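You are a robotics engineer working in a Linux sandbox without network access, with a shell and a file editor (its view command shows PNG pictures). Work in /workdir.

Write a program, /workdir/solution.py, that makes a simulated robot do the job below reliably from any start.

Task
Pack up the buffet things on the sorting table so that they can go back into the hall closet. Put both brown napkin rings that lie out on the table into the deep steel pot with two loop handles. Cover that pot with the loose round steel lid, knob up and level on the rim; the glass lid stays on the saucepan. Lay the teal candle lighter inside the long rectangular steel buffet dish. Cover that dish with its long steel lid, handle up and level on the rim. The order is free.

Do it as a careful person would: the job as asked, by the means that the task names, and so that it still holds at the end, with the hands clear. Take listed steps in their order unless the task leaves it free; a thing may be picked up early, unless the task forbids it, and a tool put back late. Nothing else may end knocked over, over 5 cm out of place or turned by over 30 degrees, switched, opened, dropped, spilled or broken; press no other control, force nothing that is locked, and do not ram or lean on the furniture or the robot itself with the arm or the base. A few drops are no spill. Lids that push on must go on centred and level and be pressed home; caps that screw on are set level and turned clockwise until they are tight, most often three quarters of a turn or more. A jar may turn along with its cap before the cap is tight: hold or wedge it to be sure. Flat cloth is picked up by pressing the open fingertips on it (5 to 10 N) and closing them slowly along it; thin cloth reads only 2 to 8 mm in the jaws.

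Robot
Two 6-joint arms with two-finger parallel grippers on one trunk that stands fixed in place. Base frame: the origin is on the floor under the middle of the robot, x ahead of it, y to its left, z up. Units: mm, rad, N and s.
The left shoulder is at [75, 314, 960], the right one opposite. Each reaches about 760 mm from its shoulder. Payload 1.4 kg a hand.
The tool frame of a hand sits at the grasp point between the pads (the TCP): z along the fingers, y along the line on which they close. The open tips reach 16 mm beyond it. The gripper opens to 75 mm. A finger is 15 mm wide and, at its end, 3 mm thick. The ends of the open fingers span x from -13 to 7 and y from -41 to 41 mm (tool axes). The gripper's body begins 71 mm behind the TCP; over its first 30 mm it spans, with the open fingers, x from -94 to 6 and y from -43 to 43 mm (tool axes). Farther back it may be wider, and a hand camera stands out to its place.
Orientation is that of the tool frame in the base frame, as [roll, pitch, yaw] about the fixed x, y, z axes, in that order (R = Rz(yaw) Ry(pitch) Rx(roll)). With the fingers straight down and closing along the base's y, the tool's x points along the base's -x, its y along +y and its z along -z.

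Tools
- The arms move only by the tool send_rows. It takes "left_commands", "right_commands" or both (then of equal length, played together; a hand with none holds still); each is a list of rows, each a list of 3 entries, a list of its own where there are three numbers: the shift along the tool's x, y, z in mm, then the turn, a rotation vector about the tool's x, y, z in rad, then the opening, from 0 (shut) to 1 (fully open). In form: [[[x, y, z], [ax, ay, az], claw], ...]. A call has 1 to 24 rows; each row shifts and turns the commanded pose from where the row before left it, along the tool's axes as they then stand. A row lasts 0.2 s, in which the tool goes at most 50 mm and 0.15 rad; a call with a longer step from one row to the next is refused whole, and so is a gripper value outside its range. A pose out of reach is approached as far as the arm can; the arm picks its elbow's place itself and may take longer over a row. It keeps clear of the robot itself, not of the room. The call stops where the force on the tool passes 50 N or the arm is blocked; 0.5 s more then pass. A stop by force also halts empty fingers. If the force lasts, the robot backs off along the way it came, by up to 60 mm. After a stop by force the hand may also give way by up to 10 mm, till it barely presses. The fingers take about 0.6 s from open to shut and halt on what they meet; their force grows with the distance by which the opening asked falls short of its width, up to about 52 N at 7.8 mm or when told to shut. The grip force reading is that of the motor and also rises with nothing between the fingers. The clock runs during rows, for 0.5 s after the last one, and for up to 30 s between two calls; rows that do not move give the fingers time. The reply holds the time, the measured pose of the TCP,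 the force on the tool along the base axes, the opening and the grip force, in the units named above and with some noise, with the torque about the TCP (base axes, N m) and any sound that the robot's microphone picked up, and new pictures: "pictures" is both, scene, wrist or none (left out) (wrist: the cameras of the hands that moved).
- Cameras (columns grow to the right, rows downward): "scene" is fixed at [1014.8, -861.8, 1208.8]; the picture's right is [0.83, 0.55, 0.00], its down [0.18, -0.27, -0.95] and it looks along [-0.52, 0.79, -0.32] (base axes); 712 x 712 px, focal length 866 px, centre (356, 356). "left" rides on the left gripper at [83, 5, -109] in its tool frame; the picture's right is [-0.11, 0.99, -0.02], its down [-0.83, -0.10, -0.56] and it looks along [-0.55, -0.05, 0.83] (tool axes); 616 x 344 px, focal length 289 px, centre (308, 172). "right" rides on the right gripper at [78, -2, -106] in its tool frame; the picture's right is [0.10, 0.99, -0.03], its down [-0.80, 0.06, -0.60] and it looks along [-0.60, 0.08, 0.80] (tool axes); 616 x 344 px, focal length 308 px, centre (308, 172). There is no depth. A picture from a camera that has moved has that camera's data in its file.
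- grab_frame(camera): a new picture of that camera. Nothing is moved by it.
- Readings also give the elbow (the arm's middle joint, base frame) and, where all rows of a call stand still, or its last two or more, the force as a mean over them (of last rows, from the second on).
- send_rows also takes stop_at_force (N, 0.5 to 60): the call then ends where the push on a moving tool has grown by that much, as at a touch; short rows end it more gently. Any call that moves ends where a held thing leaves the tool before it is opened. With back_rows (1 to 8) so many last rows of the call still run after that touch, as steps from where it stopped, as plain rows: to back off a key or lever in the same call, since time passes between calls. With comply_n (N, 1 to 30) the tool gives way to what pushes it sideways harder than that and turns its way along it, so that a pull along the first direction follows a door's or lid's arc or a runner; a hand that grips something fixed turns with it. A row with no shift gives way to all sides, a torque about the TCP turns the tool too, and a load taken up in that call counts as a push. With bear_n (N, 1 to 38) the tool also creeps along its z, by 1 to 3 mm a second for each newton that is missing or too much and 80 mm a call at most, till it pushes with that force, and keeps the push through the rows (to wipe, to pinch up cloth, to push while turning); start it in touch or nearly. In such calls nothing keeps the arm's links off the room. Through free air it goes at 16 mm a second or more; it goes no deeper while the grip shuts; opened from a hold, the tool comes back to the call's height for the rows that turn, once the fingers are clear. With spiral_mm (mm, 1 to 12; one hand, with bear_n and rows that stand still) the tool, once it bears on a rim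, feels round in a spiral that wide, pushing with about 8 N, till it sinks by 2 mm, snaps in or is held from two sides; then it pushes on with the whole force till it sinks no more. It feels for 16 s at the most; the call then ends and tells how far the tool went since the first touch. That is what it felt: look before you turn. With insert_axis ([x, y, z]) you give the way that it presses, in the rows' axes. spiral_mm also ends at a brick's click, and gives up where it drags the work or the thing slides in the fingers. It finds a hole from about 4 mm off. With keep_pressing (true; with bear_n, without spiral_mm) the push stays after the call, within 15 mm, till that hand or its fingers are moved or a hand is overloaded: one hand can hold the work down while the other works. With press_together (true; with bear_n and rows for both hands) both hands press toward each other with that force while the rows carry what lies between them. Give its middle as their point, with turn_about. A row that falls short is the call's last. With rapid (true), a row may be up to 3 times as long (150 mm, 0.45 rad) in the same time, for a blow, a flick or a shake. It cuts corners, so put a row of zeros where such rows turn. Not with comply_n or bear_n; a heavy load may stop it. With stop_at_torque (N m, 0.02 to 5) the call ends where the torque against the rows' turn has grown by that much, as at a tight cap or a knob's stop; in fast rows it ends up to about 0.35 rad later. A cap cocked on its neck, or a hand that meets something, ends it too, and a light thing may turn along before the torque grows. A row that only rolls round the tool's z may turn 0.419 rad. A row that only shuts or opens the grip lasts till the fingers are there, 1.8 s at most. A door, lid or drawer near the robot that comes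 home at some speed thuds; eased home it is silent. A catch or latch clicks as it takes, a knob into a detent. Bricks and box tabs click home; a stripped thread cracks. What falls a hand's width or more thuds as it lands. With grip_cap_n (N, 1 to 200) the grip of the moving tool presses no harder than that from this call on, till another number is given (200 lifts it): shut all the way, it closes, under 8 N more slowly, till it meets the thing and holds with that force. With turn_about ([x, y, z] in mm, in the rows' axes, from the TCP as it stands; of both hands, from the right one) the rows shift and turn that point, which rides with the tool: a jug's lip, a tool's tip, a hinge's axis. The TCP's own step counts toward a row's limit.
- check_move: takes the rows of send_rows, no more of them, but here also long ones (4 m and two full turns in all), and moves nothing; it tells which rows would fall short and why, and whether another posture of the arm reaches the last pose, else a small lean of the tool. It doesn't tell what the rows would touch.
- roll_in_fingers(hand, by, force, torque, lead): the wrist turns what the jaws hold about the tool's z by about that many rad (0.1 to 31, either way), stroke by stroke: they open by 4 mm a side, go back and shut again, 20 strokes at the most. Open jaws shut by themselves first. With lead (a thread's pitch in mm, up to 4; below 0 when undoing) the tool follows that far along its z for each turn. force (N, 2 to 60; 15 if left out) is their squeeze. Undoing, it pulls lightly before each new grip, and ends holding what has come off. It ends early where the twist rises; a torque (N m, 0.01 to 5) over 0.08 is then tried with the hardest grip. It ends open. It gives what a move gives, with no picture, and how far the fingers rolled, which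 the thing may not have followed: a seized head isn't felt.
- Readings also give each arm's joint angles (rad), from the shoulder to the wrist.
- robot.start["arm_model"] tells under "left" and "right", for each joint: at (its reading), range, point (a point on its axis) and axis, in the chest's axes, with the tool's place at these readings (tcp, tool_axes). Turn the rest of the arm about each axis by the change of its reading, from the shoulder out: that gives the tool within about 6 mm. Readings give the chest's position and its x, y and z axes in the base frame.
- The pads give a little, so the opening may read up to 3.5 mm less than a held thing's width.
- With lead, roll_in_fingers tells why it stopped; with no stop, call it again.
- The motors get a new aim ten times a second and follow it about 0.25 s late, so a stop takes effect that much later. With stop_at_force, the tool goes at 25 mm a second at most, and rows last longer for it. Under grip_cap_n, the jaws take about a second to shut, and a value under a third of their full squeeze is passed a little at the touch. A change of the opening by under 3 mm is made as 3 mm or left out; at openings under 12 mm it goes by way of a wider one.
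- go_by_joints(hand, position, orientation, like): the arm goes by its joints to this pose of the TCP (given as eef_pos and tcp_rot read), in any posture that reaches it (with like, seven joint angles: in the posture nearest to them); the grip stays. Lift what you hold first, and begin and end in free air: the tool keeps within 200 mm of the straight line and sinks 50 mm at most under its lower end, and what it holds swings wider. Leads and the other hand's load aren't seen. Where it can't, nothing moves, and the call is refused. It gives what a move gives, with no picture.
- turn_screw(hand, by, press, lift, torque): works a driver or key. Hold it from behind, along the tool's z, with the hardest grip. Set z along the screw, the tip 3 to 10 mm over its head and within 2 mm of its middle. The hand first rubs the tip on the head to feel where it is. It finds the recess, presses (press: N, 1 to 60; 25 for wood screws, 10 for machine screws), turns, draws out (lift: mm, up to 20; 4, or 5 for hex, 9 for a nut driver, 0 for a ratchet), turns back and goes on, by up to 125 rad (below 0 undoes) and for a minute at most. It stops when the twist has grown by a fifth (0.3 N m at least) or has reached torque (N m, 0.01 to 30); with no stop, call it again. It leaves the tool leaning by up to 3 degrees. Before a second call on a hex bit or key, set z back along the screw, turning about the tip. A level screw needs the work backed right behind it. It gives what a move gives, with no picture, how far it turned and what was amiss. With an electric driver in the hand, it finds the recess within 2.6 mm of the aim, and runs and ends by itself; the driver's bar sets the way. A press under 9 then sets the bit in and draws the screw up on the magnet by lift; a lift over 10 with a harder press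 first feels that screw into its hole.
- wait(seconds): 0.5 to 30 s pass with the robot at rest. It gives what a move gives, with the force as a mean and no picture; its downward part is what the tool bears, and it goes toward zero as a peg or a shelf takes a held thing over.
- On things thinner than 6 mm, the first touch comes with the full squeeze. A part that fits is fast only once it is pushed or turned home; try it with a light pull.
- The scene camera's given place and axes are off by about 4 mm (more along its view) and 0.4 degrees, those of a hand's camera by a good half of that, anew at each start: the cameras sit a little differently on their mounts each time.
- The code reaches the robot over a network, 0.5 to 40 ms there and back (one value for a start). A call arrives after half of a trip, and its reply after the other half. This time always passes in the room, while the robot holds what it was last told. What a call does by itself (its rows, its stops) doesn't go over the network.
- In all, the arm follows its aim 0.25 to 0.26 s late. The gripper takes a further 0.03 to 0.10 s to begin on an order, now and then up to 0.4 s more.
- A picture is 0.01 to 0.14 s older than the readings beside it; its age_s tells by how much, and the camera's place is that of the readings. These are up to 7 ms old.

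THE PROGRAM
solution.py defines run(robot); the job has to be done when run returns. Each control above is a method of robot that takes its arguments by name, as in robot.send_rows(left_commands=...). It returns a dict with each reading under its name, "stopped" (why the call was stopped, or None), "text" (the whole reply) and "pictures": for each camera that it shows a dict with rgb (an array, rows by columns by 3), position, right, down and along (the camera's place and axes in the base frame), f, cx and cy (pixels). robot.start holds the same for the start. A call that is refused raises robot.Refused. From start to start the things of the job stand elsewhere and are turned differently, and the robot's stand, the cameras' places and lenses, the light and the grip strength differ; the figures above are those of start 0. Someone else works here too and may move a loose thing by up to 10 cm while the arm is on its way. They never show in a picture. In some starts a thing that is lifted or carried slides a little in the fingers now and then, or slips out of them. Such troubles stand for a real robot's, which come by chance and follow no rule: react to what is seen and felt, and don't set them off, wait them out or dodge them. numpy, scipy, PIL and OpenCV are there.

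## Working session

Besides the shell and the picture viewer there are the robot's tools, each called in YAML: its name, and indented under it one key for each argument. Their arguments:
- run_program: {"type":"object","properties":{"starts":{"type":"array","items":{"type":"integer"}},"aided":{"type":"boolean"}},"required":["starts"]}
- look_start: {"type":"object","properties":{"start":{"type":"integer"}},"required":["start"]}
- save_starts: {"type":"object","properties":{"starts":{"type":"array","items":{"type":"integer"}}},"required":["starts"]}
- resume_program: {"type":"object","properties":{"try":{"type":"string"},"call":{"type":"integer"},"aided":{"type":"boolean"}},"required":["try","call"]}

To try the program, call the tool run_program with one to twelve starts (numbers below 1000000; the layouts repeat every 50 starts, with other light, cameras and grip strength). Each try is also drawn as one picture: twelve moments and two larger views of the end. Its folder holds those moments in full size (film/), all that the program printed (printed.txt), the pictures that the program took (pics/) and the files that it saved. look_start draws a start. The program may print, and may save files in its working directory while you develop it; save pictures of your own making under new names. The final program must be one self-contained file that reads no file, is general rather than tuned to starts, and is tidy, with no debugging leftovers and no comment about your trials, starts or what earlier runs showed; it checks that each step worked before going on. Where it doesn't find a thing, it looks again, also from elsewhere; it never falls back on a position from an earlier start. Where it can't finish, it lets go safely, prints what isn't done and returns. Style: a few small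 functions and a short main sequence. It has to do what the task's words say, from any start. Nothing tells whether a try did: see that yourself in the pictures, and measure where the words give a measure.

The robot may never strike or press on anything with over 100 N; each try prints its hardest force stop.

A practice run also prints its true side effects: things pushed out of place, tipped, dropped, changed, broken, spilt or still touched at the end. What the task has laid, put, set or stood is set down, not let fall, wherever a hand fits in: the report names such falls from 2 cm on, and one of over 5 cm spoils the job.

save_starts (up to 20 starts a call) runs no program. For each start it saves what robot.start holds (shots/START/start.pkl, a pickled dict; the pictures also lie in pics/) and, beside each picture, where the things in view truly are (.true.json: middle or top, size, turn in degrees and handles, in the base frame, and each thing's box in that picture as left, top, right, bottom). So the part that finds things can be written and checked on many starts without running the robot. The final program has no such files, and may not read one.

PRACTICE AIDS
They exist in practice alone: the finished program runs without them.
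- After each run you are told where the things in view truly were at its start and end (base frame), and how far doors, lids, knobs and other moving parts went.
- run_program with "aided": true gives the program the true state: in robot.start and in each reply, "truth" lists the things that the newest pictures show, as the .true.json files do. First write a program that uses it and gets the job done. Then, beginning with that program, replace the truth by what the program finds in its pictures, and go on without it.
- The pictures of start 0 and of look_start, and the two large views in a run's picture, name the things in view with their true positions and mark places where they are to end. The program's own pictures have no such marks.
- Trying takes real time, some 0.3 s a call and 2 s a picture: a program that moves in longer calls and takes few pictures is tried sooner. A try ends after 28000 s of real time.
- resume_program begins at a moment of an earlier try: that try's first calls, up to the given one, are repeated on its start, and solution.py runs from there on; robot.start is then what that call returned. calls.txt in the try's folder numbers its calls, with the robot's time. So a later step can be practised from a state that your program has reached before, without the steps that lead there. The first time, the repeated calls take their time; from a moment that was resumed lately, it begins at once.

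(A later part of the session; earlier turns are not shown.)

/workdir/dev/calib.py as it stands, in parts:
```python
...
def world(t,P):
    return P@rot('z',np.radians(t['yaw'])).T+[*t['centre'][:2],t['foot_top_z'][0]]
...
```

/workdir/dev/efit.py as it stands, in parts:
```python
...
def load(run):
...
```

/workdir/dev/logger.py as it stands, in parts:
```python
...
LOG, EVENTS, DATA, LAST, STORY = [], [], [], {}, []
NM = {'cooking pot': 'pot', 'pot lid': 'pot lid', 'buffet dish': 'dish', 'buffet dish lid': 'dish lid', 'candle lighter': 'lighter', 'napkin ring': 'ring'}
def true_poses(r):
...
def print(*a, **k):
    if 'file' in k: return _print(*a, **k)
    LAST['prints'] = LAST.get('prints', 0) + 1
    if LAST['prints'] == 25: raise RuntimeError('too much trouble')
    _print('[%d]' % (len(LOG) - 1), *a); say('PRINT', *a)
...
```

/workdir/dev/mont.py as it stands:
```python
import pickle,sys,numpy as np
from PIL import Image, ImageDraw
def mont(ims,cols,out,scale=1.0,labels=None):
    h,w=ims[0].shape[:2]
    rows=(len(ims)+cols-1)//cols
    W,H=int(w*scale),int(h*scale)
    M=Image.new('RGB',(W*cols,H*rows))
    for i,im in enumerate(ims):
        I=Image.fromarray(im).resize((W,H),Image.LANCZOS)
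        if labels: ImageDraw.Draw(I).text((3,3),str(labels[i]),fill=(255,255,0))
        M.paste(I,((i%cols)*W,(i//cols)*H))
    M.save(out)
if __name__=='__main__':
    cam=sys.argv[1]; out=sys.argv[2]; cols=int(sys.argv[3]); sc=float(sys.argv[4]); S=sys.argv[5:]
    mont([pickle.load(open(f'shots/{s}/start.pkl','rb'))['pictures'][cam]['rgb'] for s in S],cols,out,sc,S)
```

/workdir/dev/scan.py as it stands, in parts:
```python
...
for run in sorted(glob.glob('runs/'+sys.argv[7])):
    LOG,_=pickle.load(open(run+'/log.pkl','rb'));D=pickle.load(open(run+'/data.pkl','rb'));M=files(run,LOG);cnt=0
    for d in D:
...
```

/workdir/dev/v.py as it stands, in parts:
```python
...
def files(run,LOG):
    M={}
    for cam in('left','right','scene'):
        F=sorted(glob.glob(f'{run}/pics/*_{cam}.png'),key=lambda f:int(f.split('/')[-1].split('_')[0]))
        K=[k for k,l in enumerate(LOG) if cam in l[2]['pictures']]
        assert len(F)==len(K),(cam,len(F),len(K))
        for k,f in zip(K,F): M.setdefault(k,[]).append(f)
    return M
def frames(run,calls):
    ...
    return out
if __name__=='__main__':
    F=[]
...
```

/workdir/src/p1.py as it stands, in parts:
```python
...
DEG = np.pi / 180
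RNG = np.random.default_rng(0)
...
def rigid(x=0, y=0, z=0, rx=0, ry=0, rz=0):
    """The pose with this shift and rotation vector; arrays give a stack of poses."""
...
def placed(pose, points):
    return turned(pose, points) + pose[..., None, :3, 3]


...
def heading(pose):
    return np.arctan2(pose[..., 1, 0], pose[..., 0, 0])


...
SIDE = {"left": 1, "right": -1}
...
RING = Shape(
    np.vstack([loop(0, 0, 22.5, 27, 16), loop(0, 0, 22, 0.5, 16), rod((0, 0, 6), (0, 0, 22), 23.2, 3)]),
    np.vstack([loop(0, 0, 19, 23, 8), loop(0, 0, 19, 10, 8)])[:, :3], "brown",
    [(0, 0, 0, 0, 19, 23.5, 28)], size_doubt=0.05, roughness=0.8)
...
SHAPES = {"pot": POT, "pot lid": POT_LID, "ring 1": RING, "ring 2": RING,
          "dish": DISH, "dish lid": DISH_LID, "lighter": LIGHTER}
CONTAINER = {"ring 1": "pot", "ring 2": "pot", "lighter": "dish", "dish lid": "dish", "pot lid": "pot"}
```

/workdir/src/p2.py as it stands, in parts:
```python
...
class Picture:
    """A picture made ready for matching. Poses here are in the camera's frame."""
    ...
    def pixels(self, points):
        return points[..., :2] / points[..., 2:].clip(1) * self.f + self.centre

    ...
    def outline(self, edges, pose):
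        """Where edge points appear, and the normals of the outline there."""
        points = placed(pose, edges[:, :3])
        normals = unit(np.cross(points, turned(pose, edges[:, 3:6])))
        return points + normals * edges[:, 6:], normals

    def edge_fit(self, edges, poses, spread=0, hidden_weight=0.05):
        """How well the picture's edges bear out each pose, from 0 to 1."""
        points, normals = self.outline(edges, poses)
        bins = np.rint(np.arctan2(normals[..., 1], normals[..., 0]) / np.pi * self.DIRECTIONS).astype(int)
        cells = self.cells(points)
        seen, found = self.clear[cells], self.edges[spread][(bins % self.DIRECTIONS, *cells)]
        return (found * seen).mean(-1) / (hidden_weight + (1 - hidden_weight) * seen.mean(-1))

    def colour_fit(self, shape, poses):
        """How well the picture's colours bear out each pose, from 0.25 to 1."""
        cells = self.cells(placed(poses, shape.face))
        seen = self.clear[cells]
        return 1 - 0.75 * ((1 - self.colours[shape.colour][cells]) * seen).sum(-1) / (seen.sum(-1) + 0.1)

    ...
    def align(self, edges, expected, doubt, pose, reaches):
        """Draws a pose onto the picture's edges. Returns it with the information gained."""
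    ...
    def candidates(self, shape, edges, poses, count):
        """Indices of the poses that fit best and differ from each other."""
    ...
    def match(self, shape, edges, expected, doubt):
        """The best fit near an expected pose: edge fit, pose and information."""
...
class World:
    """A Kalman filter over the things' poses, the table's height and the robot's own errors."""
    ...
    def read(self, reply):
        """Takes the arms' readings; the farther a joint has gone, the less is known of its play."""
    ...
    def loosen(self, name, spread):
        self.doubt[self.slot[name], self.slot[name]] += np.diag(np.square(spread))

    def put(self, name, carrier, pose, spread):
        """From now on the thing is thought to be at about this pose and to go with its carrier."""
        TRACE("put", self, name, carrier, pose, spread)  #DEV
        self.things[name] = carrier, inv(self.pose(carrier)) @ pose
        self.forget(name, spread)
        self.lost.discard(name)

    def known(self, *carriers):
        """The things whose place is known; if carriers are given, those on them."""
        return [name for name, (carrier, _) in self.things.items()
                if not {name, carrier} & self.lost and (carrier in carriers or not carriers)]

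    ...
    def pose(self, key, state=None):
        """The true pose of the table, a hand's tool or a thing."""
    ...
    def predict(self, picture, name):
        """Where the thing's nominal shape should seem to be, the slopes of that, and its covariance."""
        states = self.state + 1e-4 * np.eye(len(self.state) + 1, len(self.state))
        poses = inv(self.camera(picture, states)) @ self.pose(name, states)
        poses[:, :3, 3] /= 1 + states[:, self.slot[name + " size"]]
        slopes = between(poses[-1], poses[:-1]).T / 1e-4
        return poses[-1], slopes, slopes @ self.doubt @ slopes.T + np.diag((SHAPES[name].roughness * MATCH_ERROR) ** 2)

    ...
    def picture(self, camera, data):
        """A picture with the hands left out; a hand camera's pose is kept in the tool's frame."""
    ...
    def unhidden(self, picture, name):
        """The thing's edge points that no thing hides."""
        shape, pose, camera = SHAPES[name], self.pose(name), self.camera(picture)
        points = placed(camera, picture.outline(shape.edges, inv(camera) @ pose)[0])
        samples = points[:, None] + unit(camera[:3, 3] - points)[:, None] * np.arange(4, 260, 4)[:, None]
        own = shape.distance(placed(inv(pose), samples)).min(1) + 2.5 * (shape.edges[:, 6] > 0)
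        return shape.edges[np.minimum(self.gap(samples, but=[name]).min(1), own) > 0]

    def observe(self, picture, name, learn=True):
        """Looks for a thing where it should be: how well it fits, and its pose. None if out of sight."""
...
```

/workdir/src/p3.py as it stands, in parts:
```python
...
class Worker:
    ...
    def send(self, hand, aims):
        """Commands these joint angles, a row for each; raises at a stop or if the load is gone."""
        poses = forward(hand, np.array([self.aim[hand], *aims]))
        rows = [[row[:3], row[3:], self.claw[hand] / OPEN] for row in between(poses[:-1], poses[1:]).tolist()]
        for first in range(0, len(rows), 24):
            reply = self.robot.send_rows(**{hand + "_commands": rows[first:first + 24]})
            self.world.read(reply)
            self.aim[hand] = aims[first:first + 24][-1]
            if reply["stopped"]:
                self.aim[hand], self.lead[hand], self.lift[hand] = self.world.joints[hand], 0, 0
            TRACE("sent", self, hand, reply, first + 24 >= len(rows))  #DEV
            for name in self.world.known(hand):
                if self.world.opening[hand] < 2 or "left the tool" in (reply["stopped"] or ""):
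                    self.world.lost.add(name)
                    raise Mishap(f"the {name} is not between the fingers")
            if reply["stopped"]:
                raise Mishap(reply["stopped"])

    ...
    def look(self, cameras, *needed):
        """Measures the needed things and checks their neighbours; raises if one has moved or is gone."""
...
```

View /workdir/dev/m1.png

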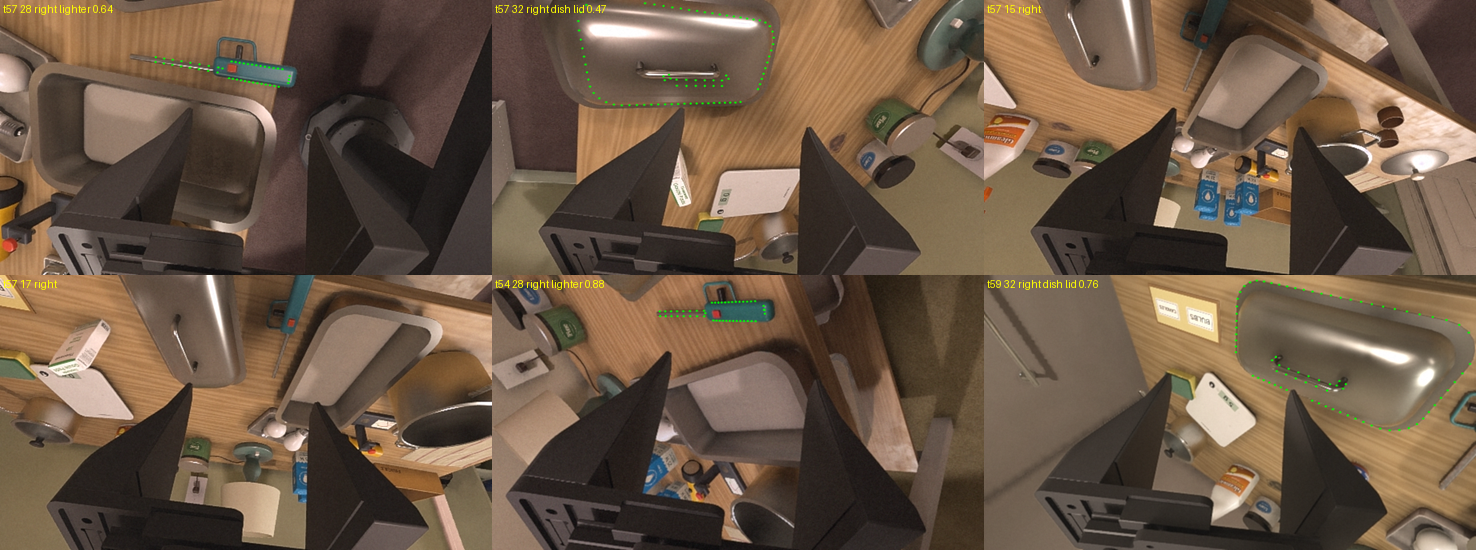

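```bash
cd /workdir && cat > dev/lib.py <<'E'
import sys,glob,pickle,time,numpy as np
sys.path.insert(0,'/workdir/dev')
from v import files
from mont import mont
from PIL import Image
TRACE=lambda *a:None
exec(''.join(open(f'/workdir/src/p{i}.py').read() for i in (1,2,3,4)))
np.set_printoptions(precision=2,suppress=True,linewidth=200)
def runs(pattern):
    for run in sorted(glob.glob('/workdir/runs/'+pattern)):
        try: LOG,_=pickle.load(open(run+'/log.pkl','rb'))
        except FileNotFoundError: continue
        yield run,LOG,files(run,LOG)
def frame(LOG,M,k):
    cam=list(LOG[k][2]['pictures'])[0]
    return cam,dict(LOG[k][2]['pictures'][cam],rgb=np.array(Image.open(M[k][0]).convert('RGB')))
def world_of(snapshot):
    w=World.__new__(World);w.__dict__=copy.deepcopy(snapshot);return w
E
cat > dev/t5.py <<'E'
from lib import *
def match2(self,shape,edges,expected,doubt,n,k,rounds):
    root=np.linalg.cholesky(doubt)
    slips=RNG.standard_normal((n,6))*RNG.uniform(0,1.6,(n,1))
    poses=expected@rigid(*root@slips.T)
    starts=[expected,*poses[self.candidates(shape,edges,poses,k)]]
    fits=[self.align(edges,expected,doubt,s,(6,4,3,2,2) if rounds<2 else (4,3,2,2)) for s in starts]
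    best=max(((self.edge_fit(edges,f[0]),*f) for f in fits),key=lambda f:f[0])
    if rounds%2:
        slips=RNG.standard_normal((n,6))*RNG.uniform(0,.8,(n,1))
        poses=best[1]@rigid(*np.linalg.cholesky(inv(inv(doubt)+best[2]/3000))@slips.T)
        fits=[self.align(edges,expected,doubt,s,(4,3,2,2)) for s in poses[self.candidates(shape,edges,poses,k)]]
        best=max([best]+[(self.edge_fit(edges,f[0]),*f) for f in fits],key=lambda f:f[0])
    return best
V=[(1500,3,0),(1500,3,2),(1500,8,2),(6000,3,2),(1500,3,3),(3000,4,3),(8000,12,3)];R={};T=np.zeros(len(V));cnt=0
for run,LOG,M in runs(sys.argv[1]):
    for s in [s for s in pickle.load(open(run+'/story.pkl','rb')) if s[0]=='look'][::2]:
        _,k,cams,needed,snap=s;w=world_of(snap)
        for i in range(len(cams)):
            P=w.picture(*frame(LOG,M,k+i))
            for name in needed:
                w.loosen(name,np.array([8,8,1,.01,.01,.05]))
                if w.observe(P,name,learn=False)[0] is None: continue
                e=w.unhidden(P,name);ex,_,d=w.predict(P,name);Q=P.half if ex[2,3]<200 else P;f=[]
                for j,v in enumerate(V):
                    t=time.process_time();f.append(match2(Q,SHAPES[name],e,ex,d,*v)[0]);T[j]+=time.process_time()-t
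                cnt+=1
                if max(f)>.55: R.setdefault(name.strip('12'),[]).append(max(f)-np.array(f))
for n,v in R.items(): v=np.array(v);print(n,len(v),'loss',v.mean(0)*100,'misses',(v>.1).sum(0))
print(T/cnt*1000)
E
cd dev; time python t5.py '009_start5[49]'
```

```text
pot lid 44 loss [0.96 1.29 0.51 1.22 0.67 0.66 0.42] misses [0 1 0 0 0 0 0]
lighter 13 loss [1.56 1.63 1.93 1.35 1.22 1.47 0.52] misses [0 0 0 0 0 0 0]
ring  21 loss [1.11 1.53 1.16 1.22 1.06 1.   1.25] misses [0 0 0 0 0 0 0]
dish 20 loss [0.46 0.51 0.78 0.63 0.35 0.48 0.3 ] misses [0 0 0 0 0 0 0]
dish lid 20 loss [1.1  1.26 1.03 1.62 0.53 0.52 0.81] misses [0 0 0 0 0 0 0]
pot 37 loss [1.19 1.14 0.98 1.43 1.   0.67 0.79] misses [0 0 0 0 0 0 0]
[14.28 12.94 20.24 34.67 23.67 39.39 96.26]
real	0m57.396s
user	0m56.777s
sys	0m0.755s
```

```bash
cd /workdir/dev && cat > t6.py <<'E'
from lib import *
ims=[];lab=[]
for run,LOG,M in runs(sys.argv[1]):
    for d in pickle.load(open(run+'/data.pkl','rb')):
        if 'ring' in d['name'] and d['carrier']=='pot':
            P=Picture(*frame(LOG,M,d['call']));P.clear=cv2.imdecode(d['clear'],0)
            if P.camera=='scene': continue
            f0=P.edge_fit(d['edges'],d['pose']);c0=P.colour_fit(RING,d['pose'])
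            e=d['edges'] if len(sys.argv)<3 else RING.edges
            f1=max(P.match(RING,e,d['expected'],d['doubt']*4)[0] for _ in range(5))
            P.colours['brown'][:]=1;f2,pose,_=P.match(RING,e,d['expected'],d['doubt']*2)
            print(run[-11:],d['call'],len(d['edges']),np.array([f0,c0,f1,f2]))
            u=P.pixels(pose[:3,3]);im=np.array(Image.open(M[d['call']][0]).convert('RGB').crop((int(u[0])-50,int(u[1])-50,int(u[0])+50,int(u[1])+50)).resize((300,300),Image.BICUBIC))
            im=(255*(im/255)**.6).astype(np.uint8)
            for q in P.pixels(P.outline(e,pose)[0]): cv2.circle(im,tuple(np.int32((q-u.astype(int)+50)*3)),1,(0,255,0),-1)
            ims.append(im);lab.append('%s %d %.2f'%(run[-2:],d['call'],f2))
mont(ims[:15],5,'/workdir/dev/m1.png',1,lab[:15])
E
python t6.py '00[89]*'
```

```text
008_start52 107 22 [0.76 0.61 0.85 0.82]
008_start52 145 22 [0.66 0.27 0.64 0.66]
008_start53 127 22 [0.38 0.52 0.63 0.65]
008_start53 347 22 [0.76 0.4  0.79 0.78]
008_start54 88 25 [0.59 0.88 0.72 0.63]
008_start54 149 22 [0.84 0.8  0.83 0.83]
009_start54 87 22 [0.62 0.6  0.67 0.63]
009_start54 129 22 [0.77 0.26 0.78 0.78]
009_start57 203 22 [0.62 0.43 0.67 0.63]
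009_start57 261 22 [0.63 0.26 0.72 0.67]
009_start59 86 22 [0.64 0.64 0.66 0.65]
009_start59 128 22 [0.78 0.85 0.82 0.8 ]
009_start61 275 22 [0.78 0.67 0.87 0.86]
```

View /workdir/dev/m1.png

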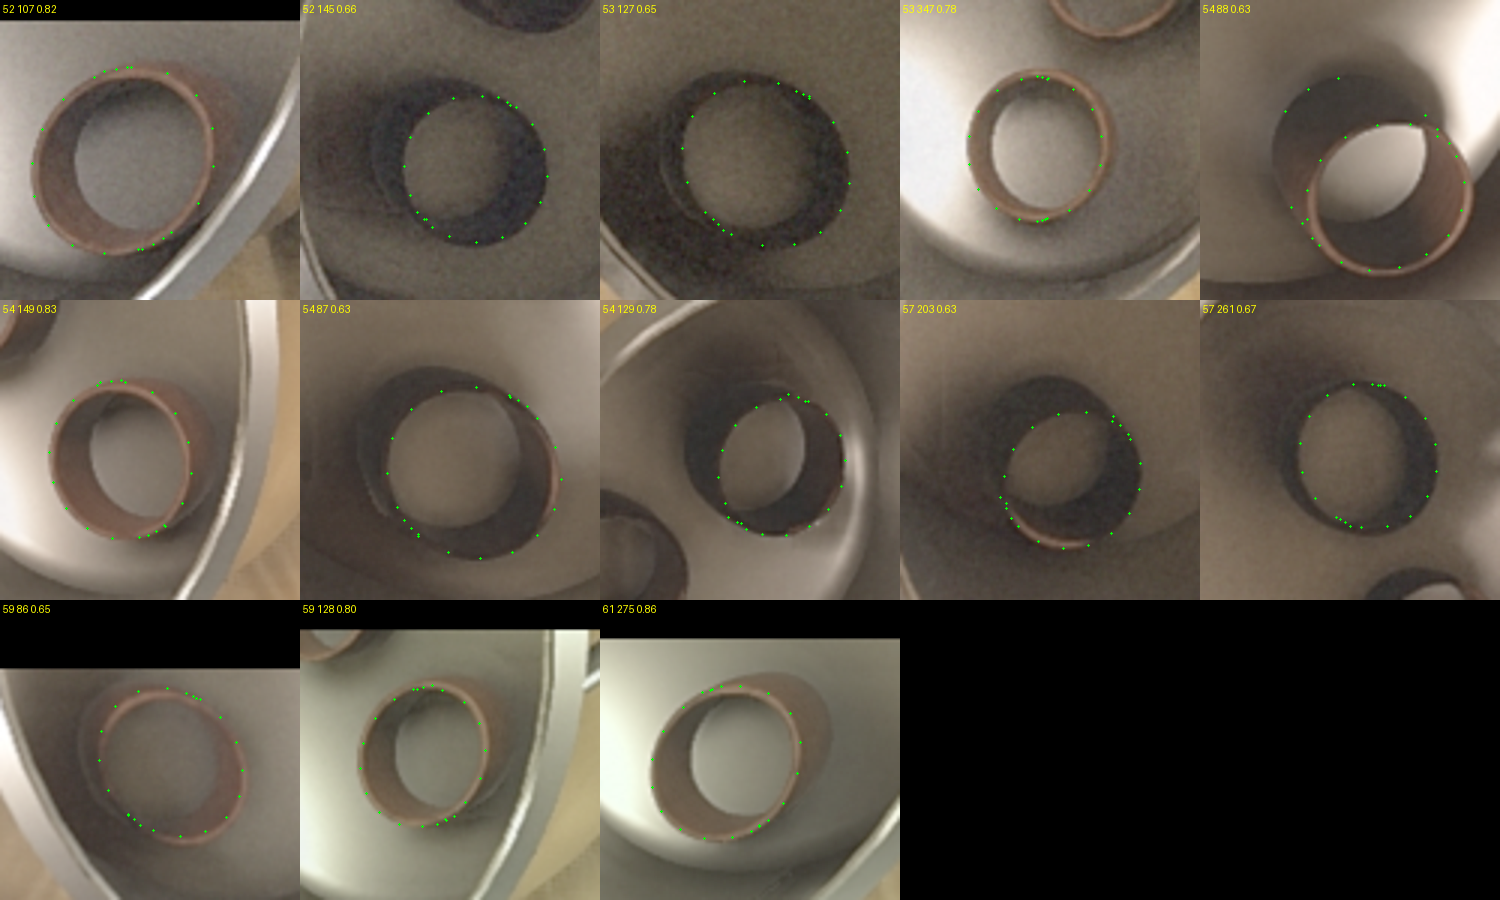

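```bash
cd /workdir && cp -r src src_v2 && cat > dev/rp.py <<'E'
"""offline replay: rp.py 'glob' [-v name]"""
from lib import *
import lib
NM={'cooking pot':'pot','pot lid':'pot lid','buffet dish':'dish','buffet dish lid':'dish lid','candle lighter':'lighter','napkin ring':'ring'}
def truths(LOG,k):
    T={}
    for n,kw,r in LOG[:k+1]:
        N={}
        for t in r.get('truth') or []:
            n=NM.get(t['name'])
            if n and 'centre' in t: N.setdefault(n,[]).append(t)
        T.update(N)
    return T
MID={'pot':[0,0,61],'pot lid':[0,0,26],'dish':[0,0,32.5],'dish lid':[0,0,38.5],'lighter':[63.3,-13,10],'ring':[0,0,14]}
def err(w,T,name):
    n=name.strip(' 12');P=w.pose(name);c=placed(P,np.array([MID[n]]))[0];t=min(T[n],key=lambda t:norm(t['centre']-c))
    return np.r_[t['centre']-c,(t['yaw']-heading(P)/DEG+90)%180-90,min(t['tilt'],180-t['tilt'])-np.arccos(min(1,P[2,2]))/DEG]
class Fake(Worker):
    def __init__(s,w): s.world=w
    def picture(s,c): return s.world.picture(*s.frames.pop(0))
if __name__=='__main__':
  R={};V=sys.argv[2:]
  if V: lib.TRACE=lambda kind,*a: kind=='measure' and a[0] in V and print('     ',*a[:2])
  for run,LOG,M in runs(sys.argv[1]):
    w=None;notes=[]
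    for s in pickle.load(open(run+'/story.pkl','rb')):
        if w is None: w=world_of(s[4]);at=s[1];F=Fake(w)
        for j in range(at,s[1]):
            if LOG[j][0]=='send_rows': w.read(LOG[j][2])
        at=s[1]
        if s[0]=='put':
            _,k,name,carrier,rel,spread,same=s;w.put(name,carrier,w.pose(name) if same else w.pose(carrier)@rel,spread);continue
        _,k,cams,needed,snap=s;w.lost=set(snap['lost']);F.frames=[frame(LOG,M,k+i) for i in range(len(cams))];T=truths(LOG,k+len(cams)-1)
        before={n:norm(err(w,T,n)[:2]) for n in w.known() if n.strip(' 12') in T}
        try: seen=F.look(cams,*needed)
        except Mishap as e:
            n=max((n for n in before if n in str(e)),key=len,default=None);notes.append('%d:%s(%.0f>%.0f)'%(k,e,before[n],norm(err(w,T,n)[:2])) if n else str(e));continue
        for n in needed:
            if n in CONTAINER and w.things[n][0]!='table' and n in before and CONTAINER[n] in before:
                e=err(w,T,n)-err(w,T,CONTAINER[n]);near=norm((w.pose(n)-w.pose(CONTAINER[n]))[:2,3])<25
                if n in V: print(run[-11:],k,n,w.things[n][0],n in seen,e)
                if near or 'lid' not in n: R.setdefault((n.strip(' 12'),w.things[n][0] in SIDE),[]).append([norm(e[:2]),abs(e[2]),abs(e[4]),abs(e[3])*(n in('dish lid','lighter')),n not in seen])
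    print(run[-11:],*notes)
  for k,v in sorted(R.items()): v=np.array(v);print(k,len(v),'xy z tilt yaw unseen: mean',v.mean(0),'max',v.max(0))
E
cd dev && time python rp.py '009_start[56][149]'
```

```text
009_start54
009_start59 335:the pot has moved(2>3)
009_start61 64:the ring 1 is not where it was(5>5)
('dish lid', False) 6 xy z tilt yaw unseen: mean [2.17 0.48 0.5  0.57 0.  ] max [4.42 0.76 0.71 1.01 0.  ]
('dish lid', True) 3 xy z tilt yaw unseen: mean [1.73 0.37 0.34 0.36 0.  ] max [2.42 0.6  0.49 0.95 0.  ]
('lighter', False) 6 xy z tilt yaw unseen: mean [2.2  0.99 0.11 0.67 0.5 ] max [4.29 1.44 0.14 1.07 1.  ]
('lighter', True) 6 xy z tilt yaw unseen: mean [3.24 4.75 3.05 0.63 0.  ] max [ 7.36 12.43  9.57  1.51  0.  ]
('pot lid', False) 30 xy z tilt yaw unseen: mean [2.07 0.76 0.5  0.   0.  ] max [7.41 1.98 1.82 0.   0.  ]
('pot lid', True) 19 xy z tilt yaw unseen: mean [1.14 1.22 0.77 0.   0.  ] max [2.73 2.7  5.53 0.   0.  ]
('ring', False) 10 xy z tilt yaw unseen: mean [3.66 1.23 0.5  0.   0.5 ] max [5.37 2.46 1.07 0.   1.  ]
('ring', True) 11 xy z tilt yaw unseen: mean [2.95 2.32 2.1  0.   0.27] max [6.33 6.49 8.64 0.   1.  ]
real	2m14.225s
user	2m59.527s
sys	0m2.786s
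```

```bash
cd /workdir && ls . dev src src_v2 && diff -rq src src_v2; sed -n '/def unhidden/,$p' src/p2.py; sed -n '/def look/,$p' src/p3.py
```

```text
.:
dev
pics
runs
shots
solution.py
src
src_v1
src_v2
start0

dev:
base.py
build.sh
calib.py
cheat.py
dims.pkl
dims.py
e_lid.py
ed.py
efit.py
errm.py
ex1.py
ex2.py
ex3.py
fric.py
hand.py
kin.py
lib.py
logger.py
m1.png
m2.png
m3.png
m_left.png
m_right.png
mont.py
ov.py
ov2.py
rp.py
sag.py
scan.py
t1.py
t2.py
t3.py
t4.py
t5.py
t6.py
tab.py
tr.py
tv.py
v.py
z.py

src:
p1.py
p2.py
p3.py
p4.py

src_v2:
p1.py
p2.py
p3.py
p4.py
    def unhidden(self, picture, name):
        """The thing's edge points that no thing hides."""
        shape, pose, camera = SHAPES[name], self.pose(name), self.camera(picture)
        points = placed(camera, picture.outline(shape.edges, inv(camera) @ pose)[0])
        samples = points[:, None] + unit(camera[:3, 3] - points)[:, None] * np.arange(4, 260, 4)[:, None]
        own = shape.distance(placed(inv(pose), samples)).min(1) + 2.5 * (shape.edges[:, 6] > 0)
        return shape.edges[np.minimum(self.gap(samples, but=[name]).min(1), own) > 0]

    def observe(self, picture, name, learn=True):
        """Looks for a thing where it should be: how well it fits, and its pose. None if out of sight."""
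        shape, edges = SHAPES[name], self.unhidden(picture, name)
        expected, slopes, doubt = self.predict(picture, name)
        if picture.clear[picture.cells(placed(expected, edges[:, :3]))].sum() < max(0.2 * len(shape.edges), 15):
            return None, None
        fit, pose, information = (picture.half if expected[2, 3] < 200 else picture).match(shape, edges, expected, doubt)
        step = between(expected, pose)
        if shape.colour == "teal":
            fit *= min(1, 2 * picture.colour_fit(shape, pose))
        TRACE("observe", self, picture, name, edges, expected, pose, fit, step @ inv(doubt) @ step, learn)  #DEV
        fit *= step @ inv(doubt) @ step < 30
        if learn and fit >= SURE:
            gain = self.doubt @ slopes.T @ inv(doubt)
            self.state += gain @ step
            self.doubt -= gain @ (doubt - inv(inv(doubt) + information)) @ gain.T
        return fit, pose

    def found_pose(self, find):
        camera, guess = self.camera(find.picture), self.pose("table") @ find.guess
        ray = turned(camera, find.seeming[:3, 3])
        place = camera[:3, 3] + ray * (guess[2, 3] - camera[2, 3]) / ray[2]
        return rigid(*place, rz=heading(camera @ find.seeming @ inv(guess))) @ rigid(*-guess[:3, 3]) @ guess

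    def accept(self, find):
        """Puts a thing where a find shows it, and tells whether there is room for it."""
        self.put(find.name, "table", self.found_pose(find), find.spread)
        return self.has_room(find.name)

    def discover(self, picture, name, guesses, spread, count):
        """The best finds of a thing among guessed poses on the table."""
        shape, table = SHAPES[name], self.pose("table")
        pixels = picture.pixels(placed(inv(self.camera(picture)) @ table, guesses[:, :3, 3]))
        guesses = guesses[((pixels > 0) & (pixels < picture.size)).all(1)]
        states = RNG.multivariate_normal(self.state, self.doubt, 200, method="eigh")
        views = inv(self.camera(picture, states)) @ self.pose("table", states)
        seeming = views[np.arange(len(guesses)) % 200] @ guesses
        coarse = picture.half if shape.colour == "steel" else picture
        trial, finds, spins = copy.deepcopy(self), [], rigid(rz=np.arange(0, 360, 6) * DEG)
        for i in coarse.candidates(shape, shape.edges[::2], seeming, count) if len(guesses) else []:
            find = Find(1, name, picture, seeming[i], guesses[i], spread)
            for _ in range(2):
                trial.accept(find)
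                fit, pose = trial.observe(picture, name, learn=False)
                if not fit or fit < 0.3:
                    break
                find.score = fit * picture.trust(shape, pose)
                find.seeming = pose @ spins[picture.edge_fit(shape.edges, pose @ spins, 0, 0.3).argmax()]
            else:
                finds += [find] if trial.accept(find) else []
        return finds

    def has_moved(self, picture, name, score):
        """If the thing shows better somewhere near than it scores in its place, it is put there."""
        spread = np.array([[45], [45], [0], [0], [0], [0.15]])
        guesses = inv(self.pose("table")) @ self.pose(name) @ rigid(*RNG.uniform(-2.5, 2.5, (6, 8000)) * spread)
        best = max(self.discover(picture, name, guesses, LYING, 3), key=lambda find: find.score, default=None)
        if not best or best.score < max(LIKELY, score + 0.07):
            return False
        old, new = (placed(pose, SHAPES[name].edges[:, :3]) for pose in (self.pose(name), self.found_pose(best)))
        TRACE("better", picture.camera, name, round(score, 2), round(best.score, 2), norm(old[:, None] - new, axis=2).min(1).max())  #DEV
        return norm(old[:, None] - new, axis=2).min(1).max() > 15 and self.accept(best)
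    def look(self, cameras, *needed):
        """Measures the needed things and checks their neighbours; raises if one has moved or is gone."""
        world, seen, missing = self.world, set(), set()
        lying = [name for name in world.known("table") if norm((world.pose(name) - world.pose(needed[0]))[:2, 3]) < 280]
        TRACE("before", self, cameras, needed)  #DEV
        for name in needed:
            world.loosen(name, NUDGE if name in lying else SLIP)
        for picture in [self.picture(camera) for camera in cameras]:
            for name in dict.fromkeys([*needed, *lying]):
                fit, pose = world.observe(picture, name, learn=name in needed)
                if fit is None:
                    continue
                if name in lying and fit < 0.72 and world.has_moved(picture, name, fit * picture.trust(SHAPES[name], pose)):
                    world.observe(picture, name)
                    raise Moved(f"the {name} has moved")
                if fit >= SURE:
                    seen.add(name)
                elif picture.camera in SIDE:
                    missing.add(name)
        TRACE("look", self, {name: name in seen for name in needed})  #DEV
        for name in missing.intersection(needed) - seen - set(world.known(*SIDE)):
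            raise Mishap(f"the {name} is not where it was")
        return seen
```

```bash
cd /workdir && ls && wc -l src/*.py dev/*.py && cat src/p1.py
```

```text
dev
pics
runs
shots
solution.py
src
src_v1
src_v2
start0
   191 src/p1.py
   338 src/p2.py
   276 src/p3.py
   220 src/p4.py
    44 dev/base.py
    48 dev/calib.py
     8 dev/cheat.py
    23 dev/dims.py
    47 dev/e_lid.py
     5 dev/ed.py
   113 dev/efit.py
    20 dev/errm.py
    44 dev/ex1.py
    29 dev/ex2.py
    19 dev/ex3.py
    20 dev/fric.py
    13 dev/hand.py
    12 dev/kin.py
    18 dev/lib.py
    77 dev/logger.py
    15 dev/mont.py
    20 dev/ov.py
     9 dev/ov2.py
    44 dev/rp.py
    19 dev/sag.py
    24 dev/scan.py
    21 dev/t1.py
    23 dev/t2.py
    18 dev/t3.py
    43 dev/t4.py
    30 dev/t5.py
    17 dev/t6.py
    13 dev/tab.py
    12 dev/tr.py
    22 dev/tv.py
    32 dev/v.py
    12 dev/z.py
  1939 total
"""Packs the buffet things: rings into the pot, lighter into the dish, a lid on each.

The things are found by matching their outlines in the pictures. One Kalman filter holds their
poses together with the errors of the joints and cameras. Grips and paths are searched for reach
and clearance, and every step is checked by sight. Units: mm and rad; poses are 4x4 matrices.
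"""
import copy
from dataclasses import dataclass

import cv2
import numpy as np
from numpy.linalg import inv, norm
from scipy.spatial.transform import Rotation

DEG = np.pi / 180
RNG = np.random.default_rng(0)


# ---------------------------------------------------------------- geometry

def rigid(x=0, y=0, z=0, rx=0, ry=0, rz=0):
    """The pose with this shift and rotation vector; arrays give a stack of poses."""
    v = np.stack(np.broadcast_arrays(x, y, z, rx, ry, rz), -1).astype(float)
    pose = np.zeros(v.shape[:-1] + (4, 4))
    turn = Rotation.from_rotvec(v[..., 3:].reshape(-1, 3)).as_matrix()
    pose[..., :3, :3] = turn.reshape(v.shape[:-1] + (3, 3))
    pose[..., :3, 3], pose[..., 3, 3] = v[..., :3], 1
    return pose


def between(a, b):
    """Shift and rotation vector that lead from pose a to pose b, in the axes of a."""
    step = inv(a) @ b
    turn = Rotation.from_matrix(step[..., :3, :3].reshape(-1, 3, 3)).as_rotvec()
    return np.concatenate([step[..., :3, 3], turn.reshape(step.shape[:-2] + (3,))], -1)


def turned(pose, vectors):
    return vectors @ np.swapaxes(pose[..., :3, :3], -1, -2)


def placed(pose, points):
    return turned(pose, points) + pose[..., None, :3, 3]


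def unit(v):
    return v / (np.sqrt((v * v).sum(-1, keepdims=True)) + 1e-9)


def heading(pose):
    return np.arctan2(pose[..., 1, 0], pose[..., 0, 0])


def grid(xs, ys, zs):
    return np.stack(np.meshgrid(xs, ys, zs), -1).reshape(-1, 3).astype(float)


# ---------------------------------------------------------------- the robot's build

SIDE = {"left": 1, "right": -1}
ROOT = {hand: np.array([60.0, 300.0 * side, 960.0]) for hand, side in SIDE.items()}
FLANGE_TO_TOOL = rigid(ry=np.pi) @ rigid(44, 0, 166.3)
UPPER_ARM, FOREARM, FOREARM_BEND = 264, np.hypot(245, 60), np.arctan2(60, 245)
JOINT_RANGE = np.array([[-2.5, -1.53, 0.03, -1.53, -1.53, -2.05], [2.5, 2.05, 3.05, 1.53, 1.53, 2.05]])
STIFFNESS = np.array([80, 80, 80, 10, 10, 10])  # N m per rad
OPEN = 75.0


def forward(hand, joints):
    swing, shoulder, elbow, pitch, tilt, roll = np.moveaxis(joints, -1, 0)
    return (rigid(*ROOT[hand], rz=swing) @ rigid(20, ry=shoulder) @ rigid(z=UPPER_ARM, ry=elbow - np.pi / 2)
            @ rigid(245, 0, 60, ry=pitch - np.pi / 2) @ rigid(z=-74, rx=tilt) @ rigid(rz=roll) @ FLANGE_TO_TOOL)


def inverse(hand, pose):
    """Joint angles for tool poses, and how much reach is to spare (about mm, below 0 if none)."""
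    flange = pose @ inv(FLANGE_TO_TOOL)
    x, y, z = np.moveaxis(flange[..., :3, 3] - ROOT[hand], -1, 0)
    swing = np.arctan2(y, x)
    m = rigid(rz=-swing) @ flange
    pitch, tilt = np.arctan2(m[..., 0, 2], m[..., 2, 2]), -np.arcsin(m[..., 1, 2].clip(-1, 1))
    roll = np.arctan2(m[..., 1, 0], m[..., 1, 1])
    out, up = np.hypot(x, y) - 20 + 74 * np.sin(pitch), z + 74 * np.cos(pitch)
    span = np.hypot(out, up)
    fold = np.arccos(((span ** 2 - UPPER_ARM ** 2 - FOREARM ** 2) / (2 * UPPER_ARM * FOREARM)).clip(-1, 1))
    shoulder = np.arctan2(out, up) - np.arctan2(FOREARM * np.sin(fold), UPPER_ARM + FOREARM * np.cos(fold))
    elbow = fold + FOREARM_BEND
    joints = np.stack([swing, shoulder, elbow, pitch + np.pi - shoulder - elbow, tilt, roll], -1)
    to_stop = np.minimum(joints - JOINT_RANGE[0], JOINT_RANGE[1] - joints).min(-1)
    return joints, np.minimum(UPPER_ARM + FOREARM - span, 100 * (to_stop - 0.05))


def feasible(joints):
    """The nearest joint angles that are in range, with the elbow not quite stretched."""
    return (joints + max(0, FOREARM_BEND + 0.24 - joints[2]) * np.array([0, -0.5, 1, -0.5, 0, 0])).clip(*JOINT_RANGE)


def sag(hand, joints):
    """How far the joints must be aimed off to hold up one newton."""
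    return (forward(hand, joints + 1e-3 * np.eye(6)) - forward(hand, joints))[:, 2, 3] / STIFFNESS


def hand_parts(opening):
    """Points on the convex parts of a hand, in its tool frame: fingers, body, wrist and camera."""
    sections = [(16, -5, 3), (6, -15, 5), (-8, -28, 8), (-20, -41, 13), (-33, -57, 21),
                (-46, -92, 27), (-66, -92, 27)]
    fingers = [np.vstack([grid(np.linspace(front, 7, 3), side * (opening / 2 + np.array([0, thick])), z)
                          for z, front, thick in sections]) for side in (1, -1)]
    body = grid(np.linspace(-94, 6, 5), [-43, 0, 43], [-62, -82])
    wrist = grid([-74, -44, -14], [-30, 30], [-82, -260])
    camera = np.vstack([grid(np.arange(10, 80, 8), 0, -113), grid([78, 90, 102], [-20, 20], [-105, -130])])
    return fingers + [body, wrist, camera]


# ---------------------------------------------------------------- the things' shapes

def loop(a, b, r, z, n, bulge=0, at=(0, 0)):
    """Edge points (place, direction, bulge) at distance r round a level rectangle of half sides a, b."""
    angles = np.linspace(0, np.pi / 2, 90) + np.arange(4)[:, None] * np.pi / 2
    corners = np.array([[a, b], [-a, b], [-a, -b], [a, -b]])[:, None]
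    line = (corners + r * np.stack([np.cos(angles), np.sin(angles)], -1)).reshape(-1, 2)
    way = np.r_[0, np.cumsum(norm(np.roll(line, -1, 0) - line, axis=1))]
    x, y, angle = (np.interp((np.arange(n) + 0.5) / n * way[-1], way, v) for v in
                   (np.r_[line[:, 0], line[0, 0]], np.r_[line[:, 1], line[0, 1]], np.r_[angles.ravel(), 2 * np.pi]))
    return np.stack(np.broadcast_arrays(x + at[0], y + at[1], z, -np.sin(angle), np.cos(angle), 0, bulge), -1)


def rod(start, end, radius, n):
    """Edge points on both flanks of a cylinder."""
    along = unit(np.subtract(end, start))
    return np.array([[*p, *(sign * along), radius] for sign in (1, -1) for p in np.linspace(start, end, n)])


@dataclass
class Shape:
    """A kind of thing, in a frame at the middle of its foot."""
    edges: np.ndarray   # see loop and rod
    face: np.ndarray    # points that show its colour
    colour: str
    solids: list        # (x, y, a, b, inner r, outer r, top): upright walls round rectangles
    size_doubt: float = 0.005
    roughness: float = 0.4

    def __post_init__(self):
        self.foot = np.vstack([loop(a, b, r, 0, int(4 + (a + b + r) / 8), at=(x, y))[:, :3]
                               for x, y, a, b, _, r, _ in self.solids])
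        self.foot = self.foot[self.distance(self.foot + [0, 0, 1], filled=True) > -1]

    def distance(self, points, filled=False):
        """How far points lie outside the shape, or outside its filled ground plan; below 0 inside."""
        px, py, pz = np.moveaxis(points, -1, 0)
        gaps = []
        for x, y, a, b, inner, outer, top in self.solids:
            r = np.sqrt((abs(px - x) - a).clip(0) ** 2 + (abs(py - y) - b).clip(0) ** 2)
            gaps.append(r - outer if filled else np.maximum.reduce([inner - r, r - outer, pz - top, -pz - 3]))
        return np.minimum.reduce(gaps)


FULL = -99
RING = Shape(
    np.vstack([loop(0, 0, 22.5, 27, 16), loop(0, 0, 22, 0.5, 16), rod((0, 0, 6), (0, 0, 22), 23.2, 3)]),
    np.vstack([loop(0, 0, 19, 23, 8), loop(0, 0, 19, 10, 8)])[:, :3], "brown",
    [(0, 0, 0, 0, 19, 23.5, 28)], size_doubt=0.05, roughness=0.8)
POT = Shape(
    np.vstack([loop(0, 0, 83, 121, 36), loop(0, 0, 75.5, 121.5, 36), rod((0, 0, 20), (0, 0, 95), 76, 5)]
              + [rod((s * 108, -15, 108), (s * 108, 15, 108), 4, 3) for s in (1, -1)]
              + [rod((s * 86, y, 108), (s * 98, y, 108), 4, 2) for s in (1, -1) for y in (28.5, -28.5)]),
    loop(0, 0, 62, 121, 16)[:, :3], "steel",
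    [(0, 0, 0, 0, 74, 82, 122), (0, 0, 0, 0, FULL, 74, 3)] + [(s * 96, 0, 12, 28, FULL, 5, 112) for s in (1, -1)])
POT_LID = Shape(
    np.vstack([loop(0, 0, 83, 4.7, 48), loop(0, 0, 10.5, 45, 14, bulge=6)]),
    loop(0, 0, 70, 8, 16)[:, :3], "steel",
    [(0, 0, 0, 0, FULL, 83, 6), (0, 0, 0, 0, FULL, 50, 14), (0, 0, 0, 0, FULL, 16.5, 52)])
DISH = Shape(
    np.vstack([loop(117.5, 43.2, 45, 64, 64), loop(117.5, 43.2, 31.5, 64, 48), loop(119.7, 44.8, 18.5, 2, 32)]),
    loop(117, 43, 25, 64, 16)[:, :3], "steel",
    [(0, 0, 117.5, 43, 29, 45, 64), (0, 0, 117.5, 43, 22, 30, 30), (0, 0, 117.5, 43, FULL, 22, 3)])
DISH_LID = Shape(
    np.vstack([loop(117, 42.7, 45.5, 1, 72), rod((-38, 0, 70), (38, 0, 70), 4.5, 6)]
              + [rod((x, 0, 48), (x, 0, 60), 4.5, 2) for x in (50, -50)]),
    loop(100, 30, 10, 42, 16)[:, :3], "steel",
    [(0, 0, 117, 43, FULL, 45, 2), (0, 0, 117, 43, FULL, 28, 22), (0, 0, 117, 43, FULL, 12, 42),
     (0, 0, 50, 0, FULL, 5, 75)])
LIGHTER = Shape(
    np.vstack([loop(42, 3, 0.5, 10, 28, bulge=9), rod((60, 3, 9), (174, 3, 9), 4, 8),
               rod((-42.5, 5, 10), (-42.5, -5, 10), 9, 3)[:3]]),
    grid([-38, -28, -18, -8, 2, 12], [-3, 3], 16), "teal",
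    [(0, 0, 47, 8, FULL, 4, 20), (115, 3, 60, 0, FULL, 4, 13), (25, -26, 22, 10, FULL, 3, 13)], roughness=2.5)
SHAPES = {"pot": POT, "pot lid": POT_LID, "ring 1": RING, "ring 2": RING,
          "dish": DISH, "dish lid": DISH_LID, "lighter": LIGHTER}
CONTAINER = {"ring 1": "pot", "ring 2": "pot", "lighter": "dish", "dish lid": "dish", "pot lid": "pot"}
```

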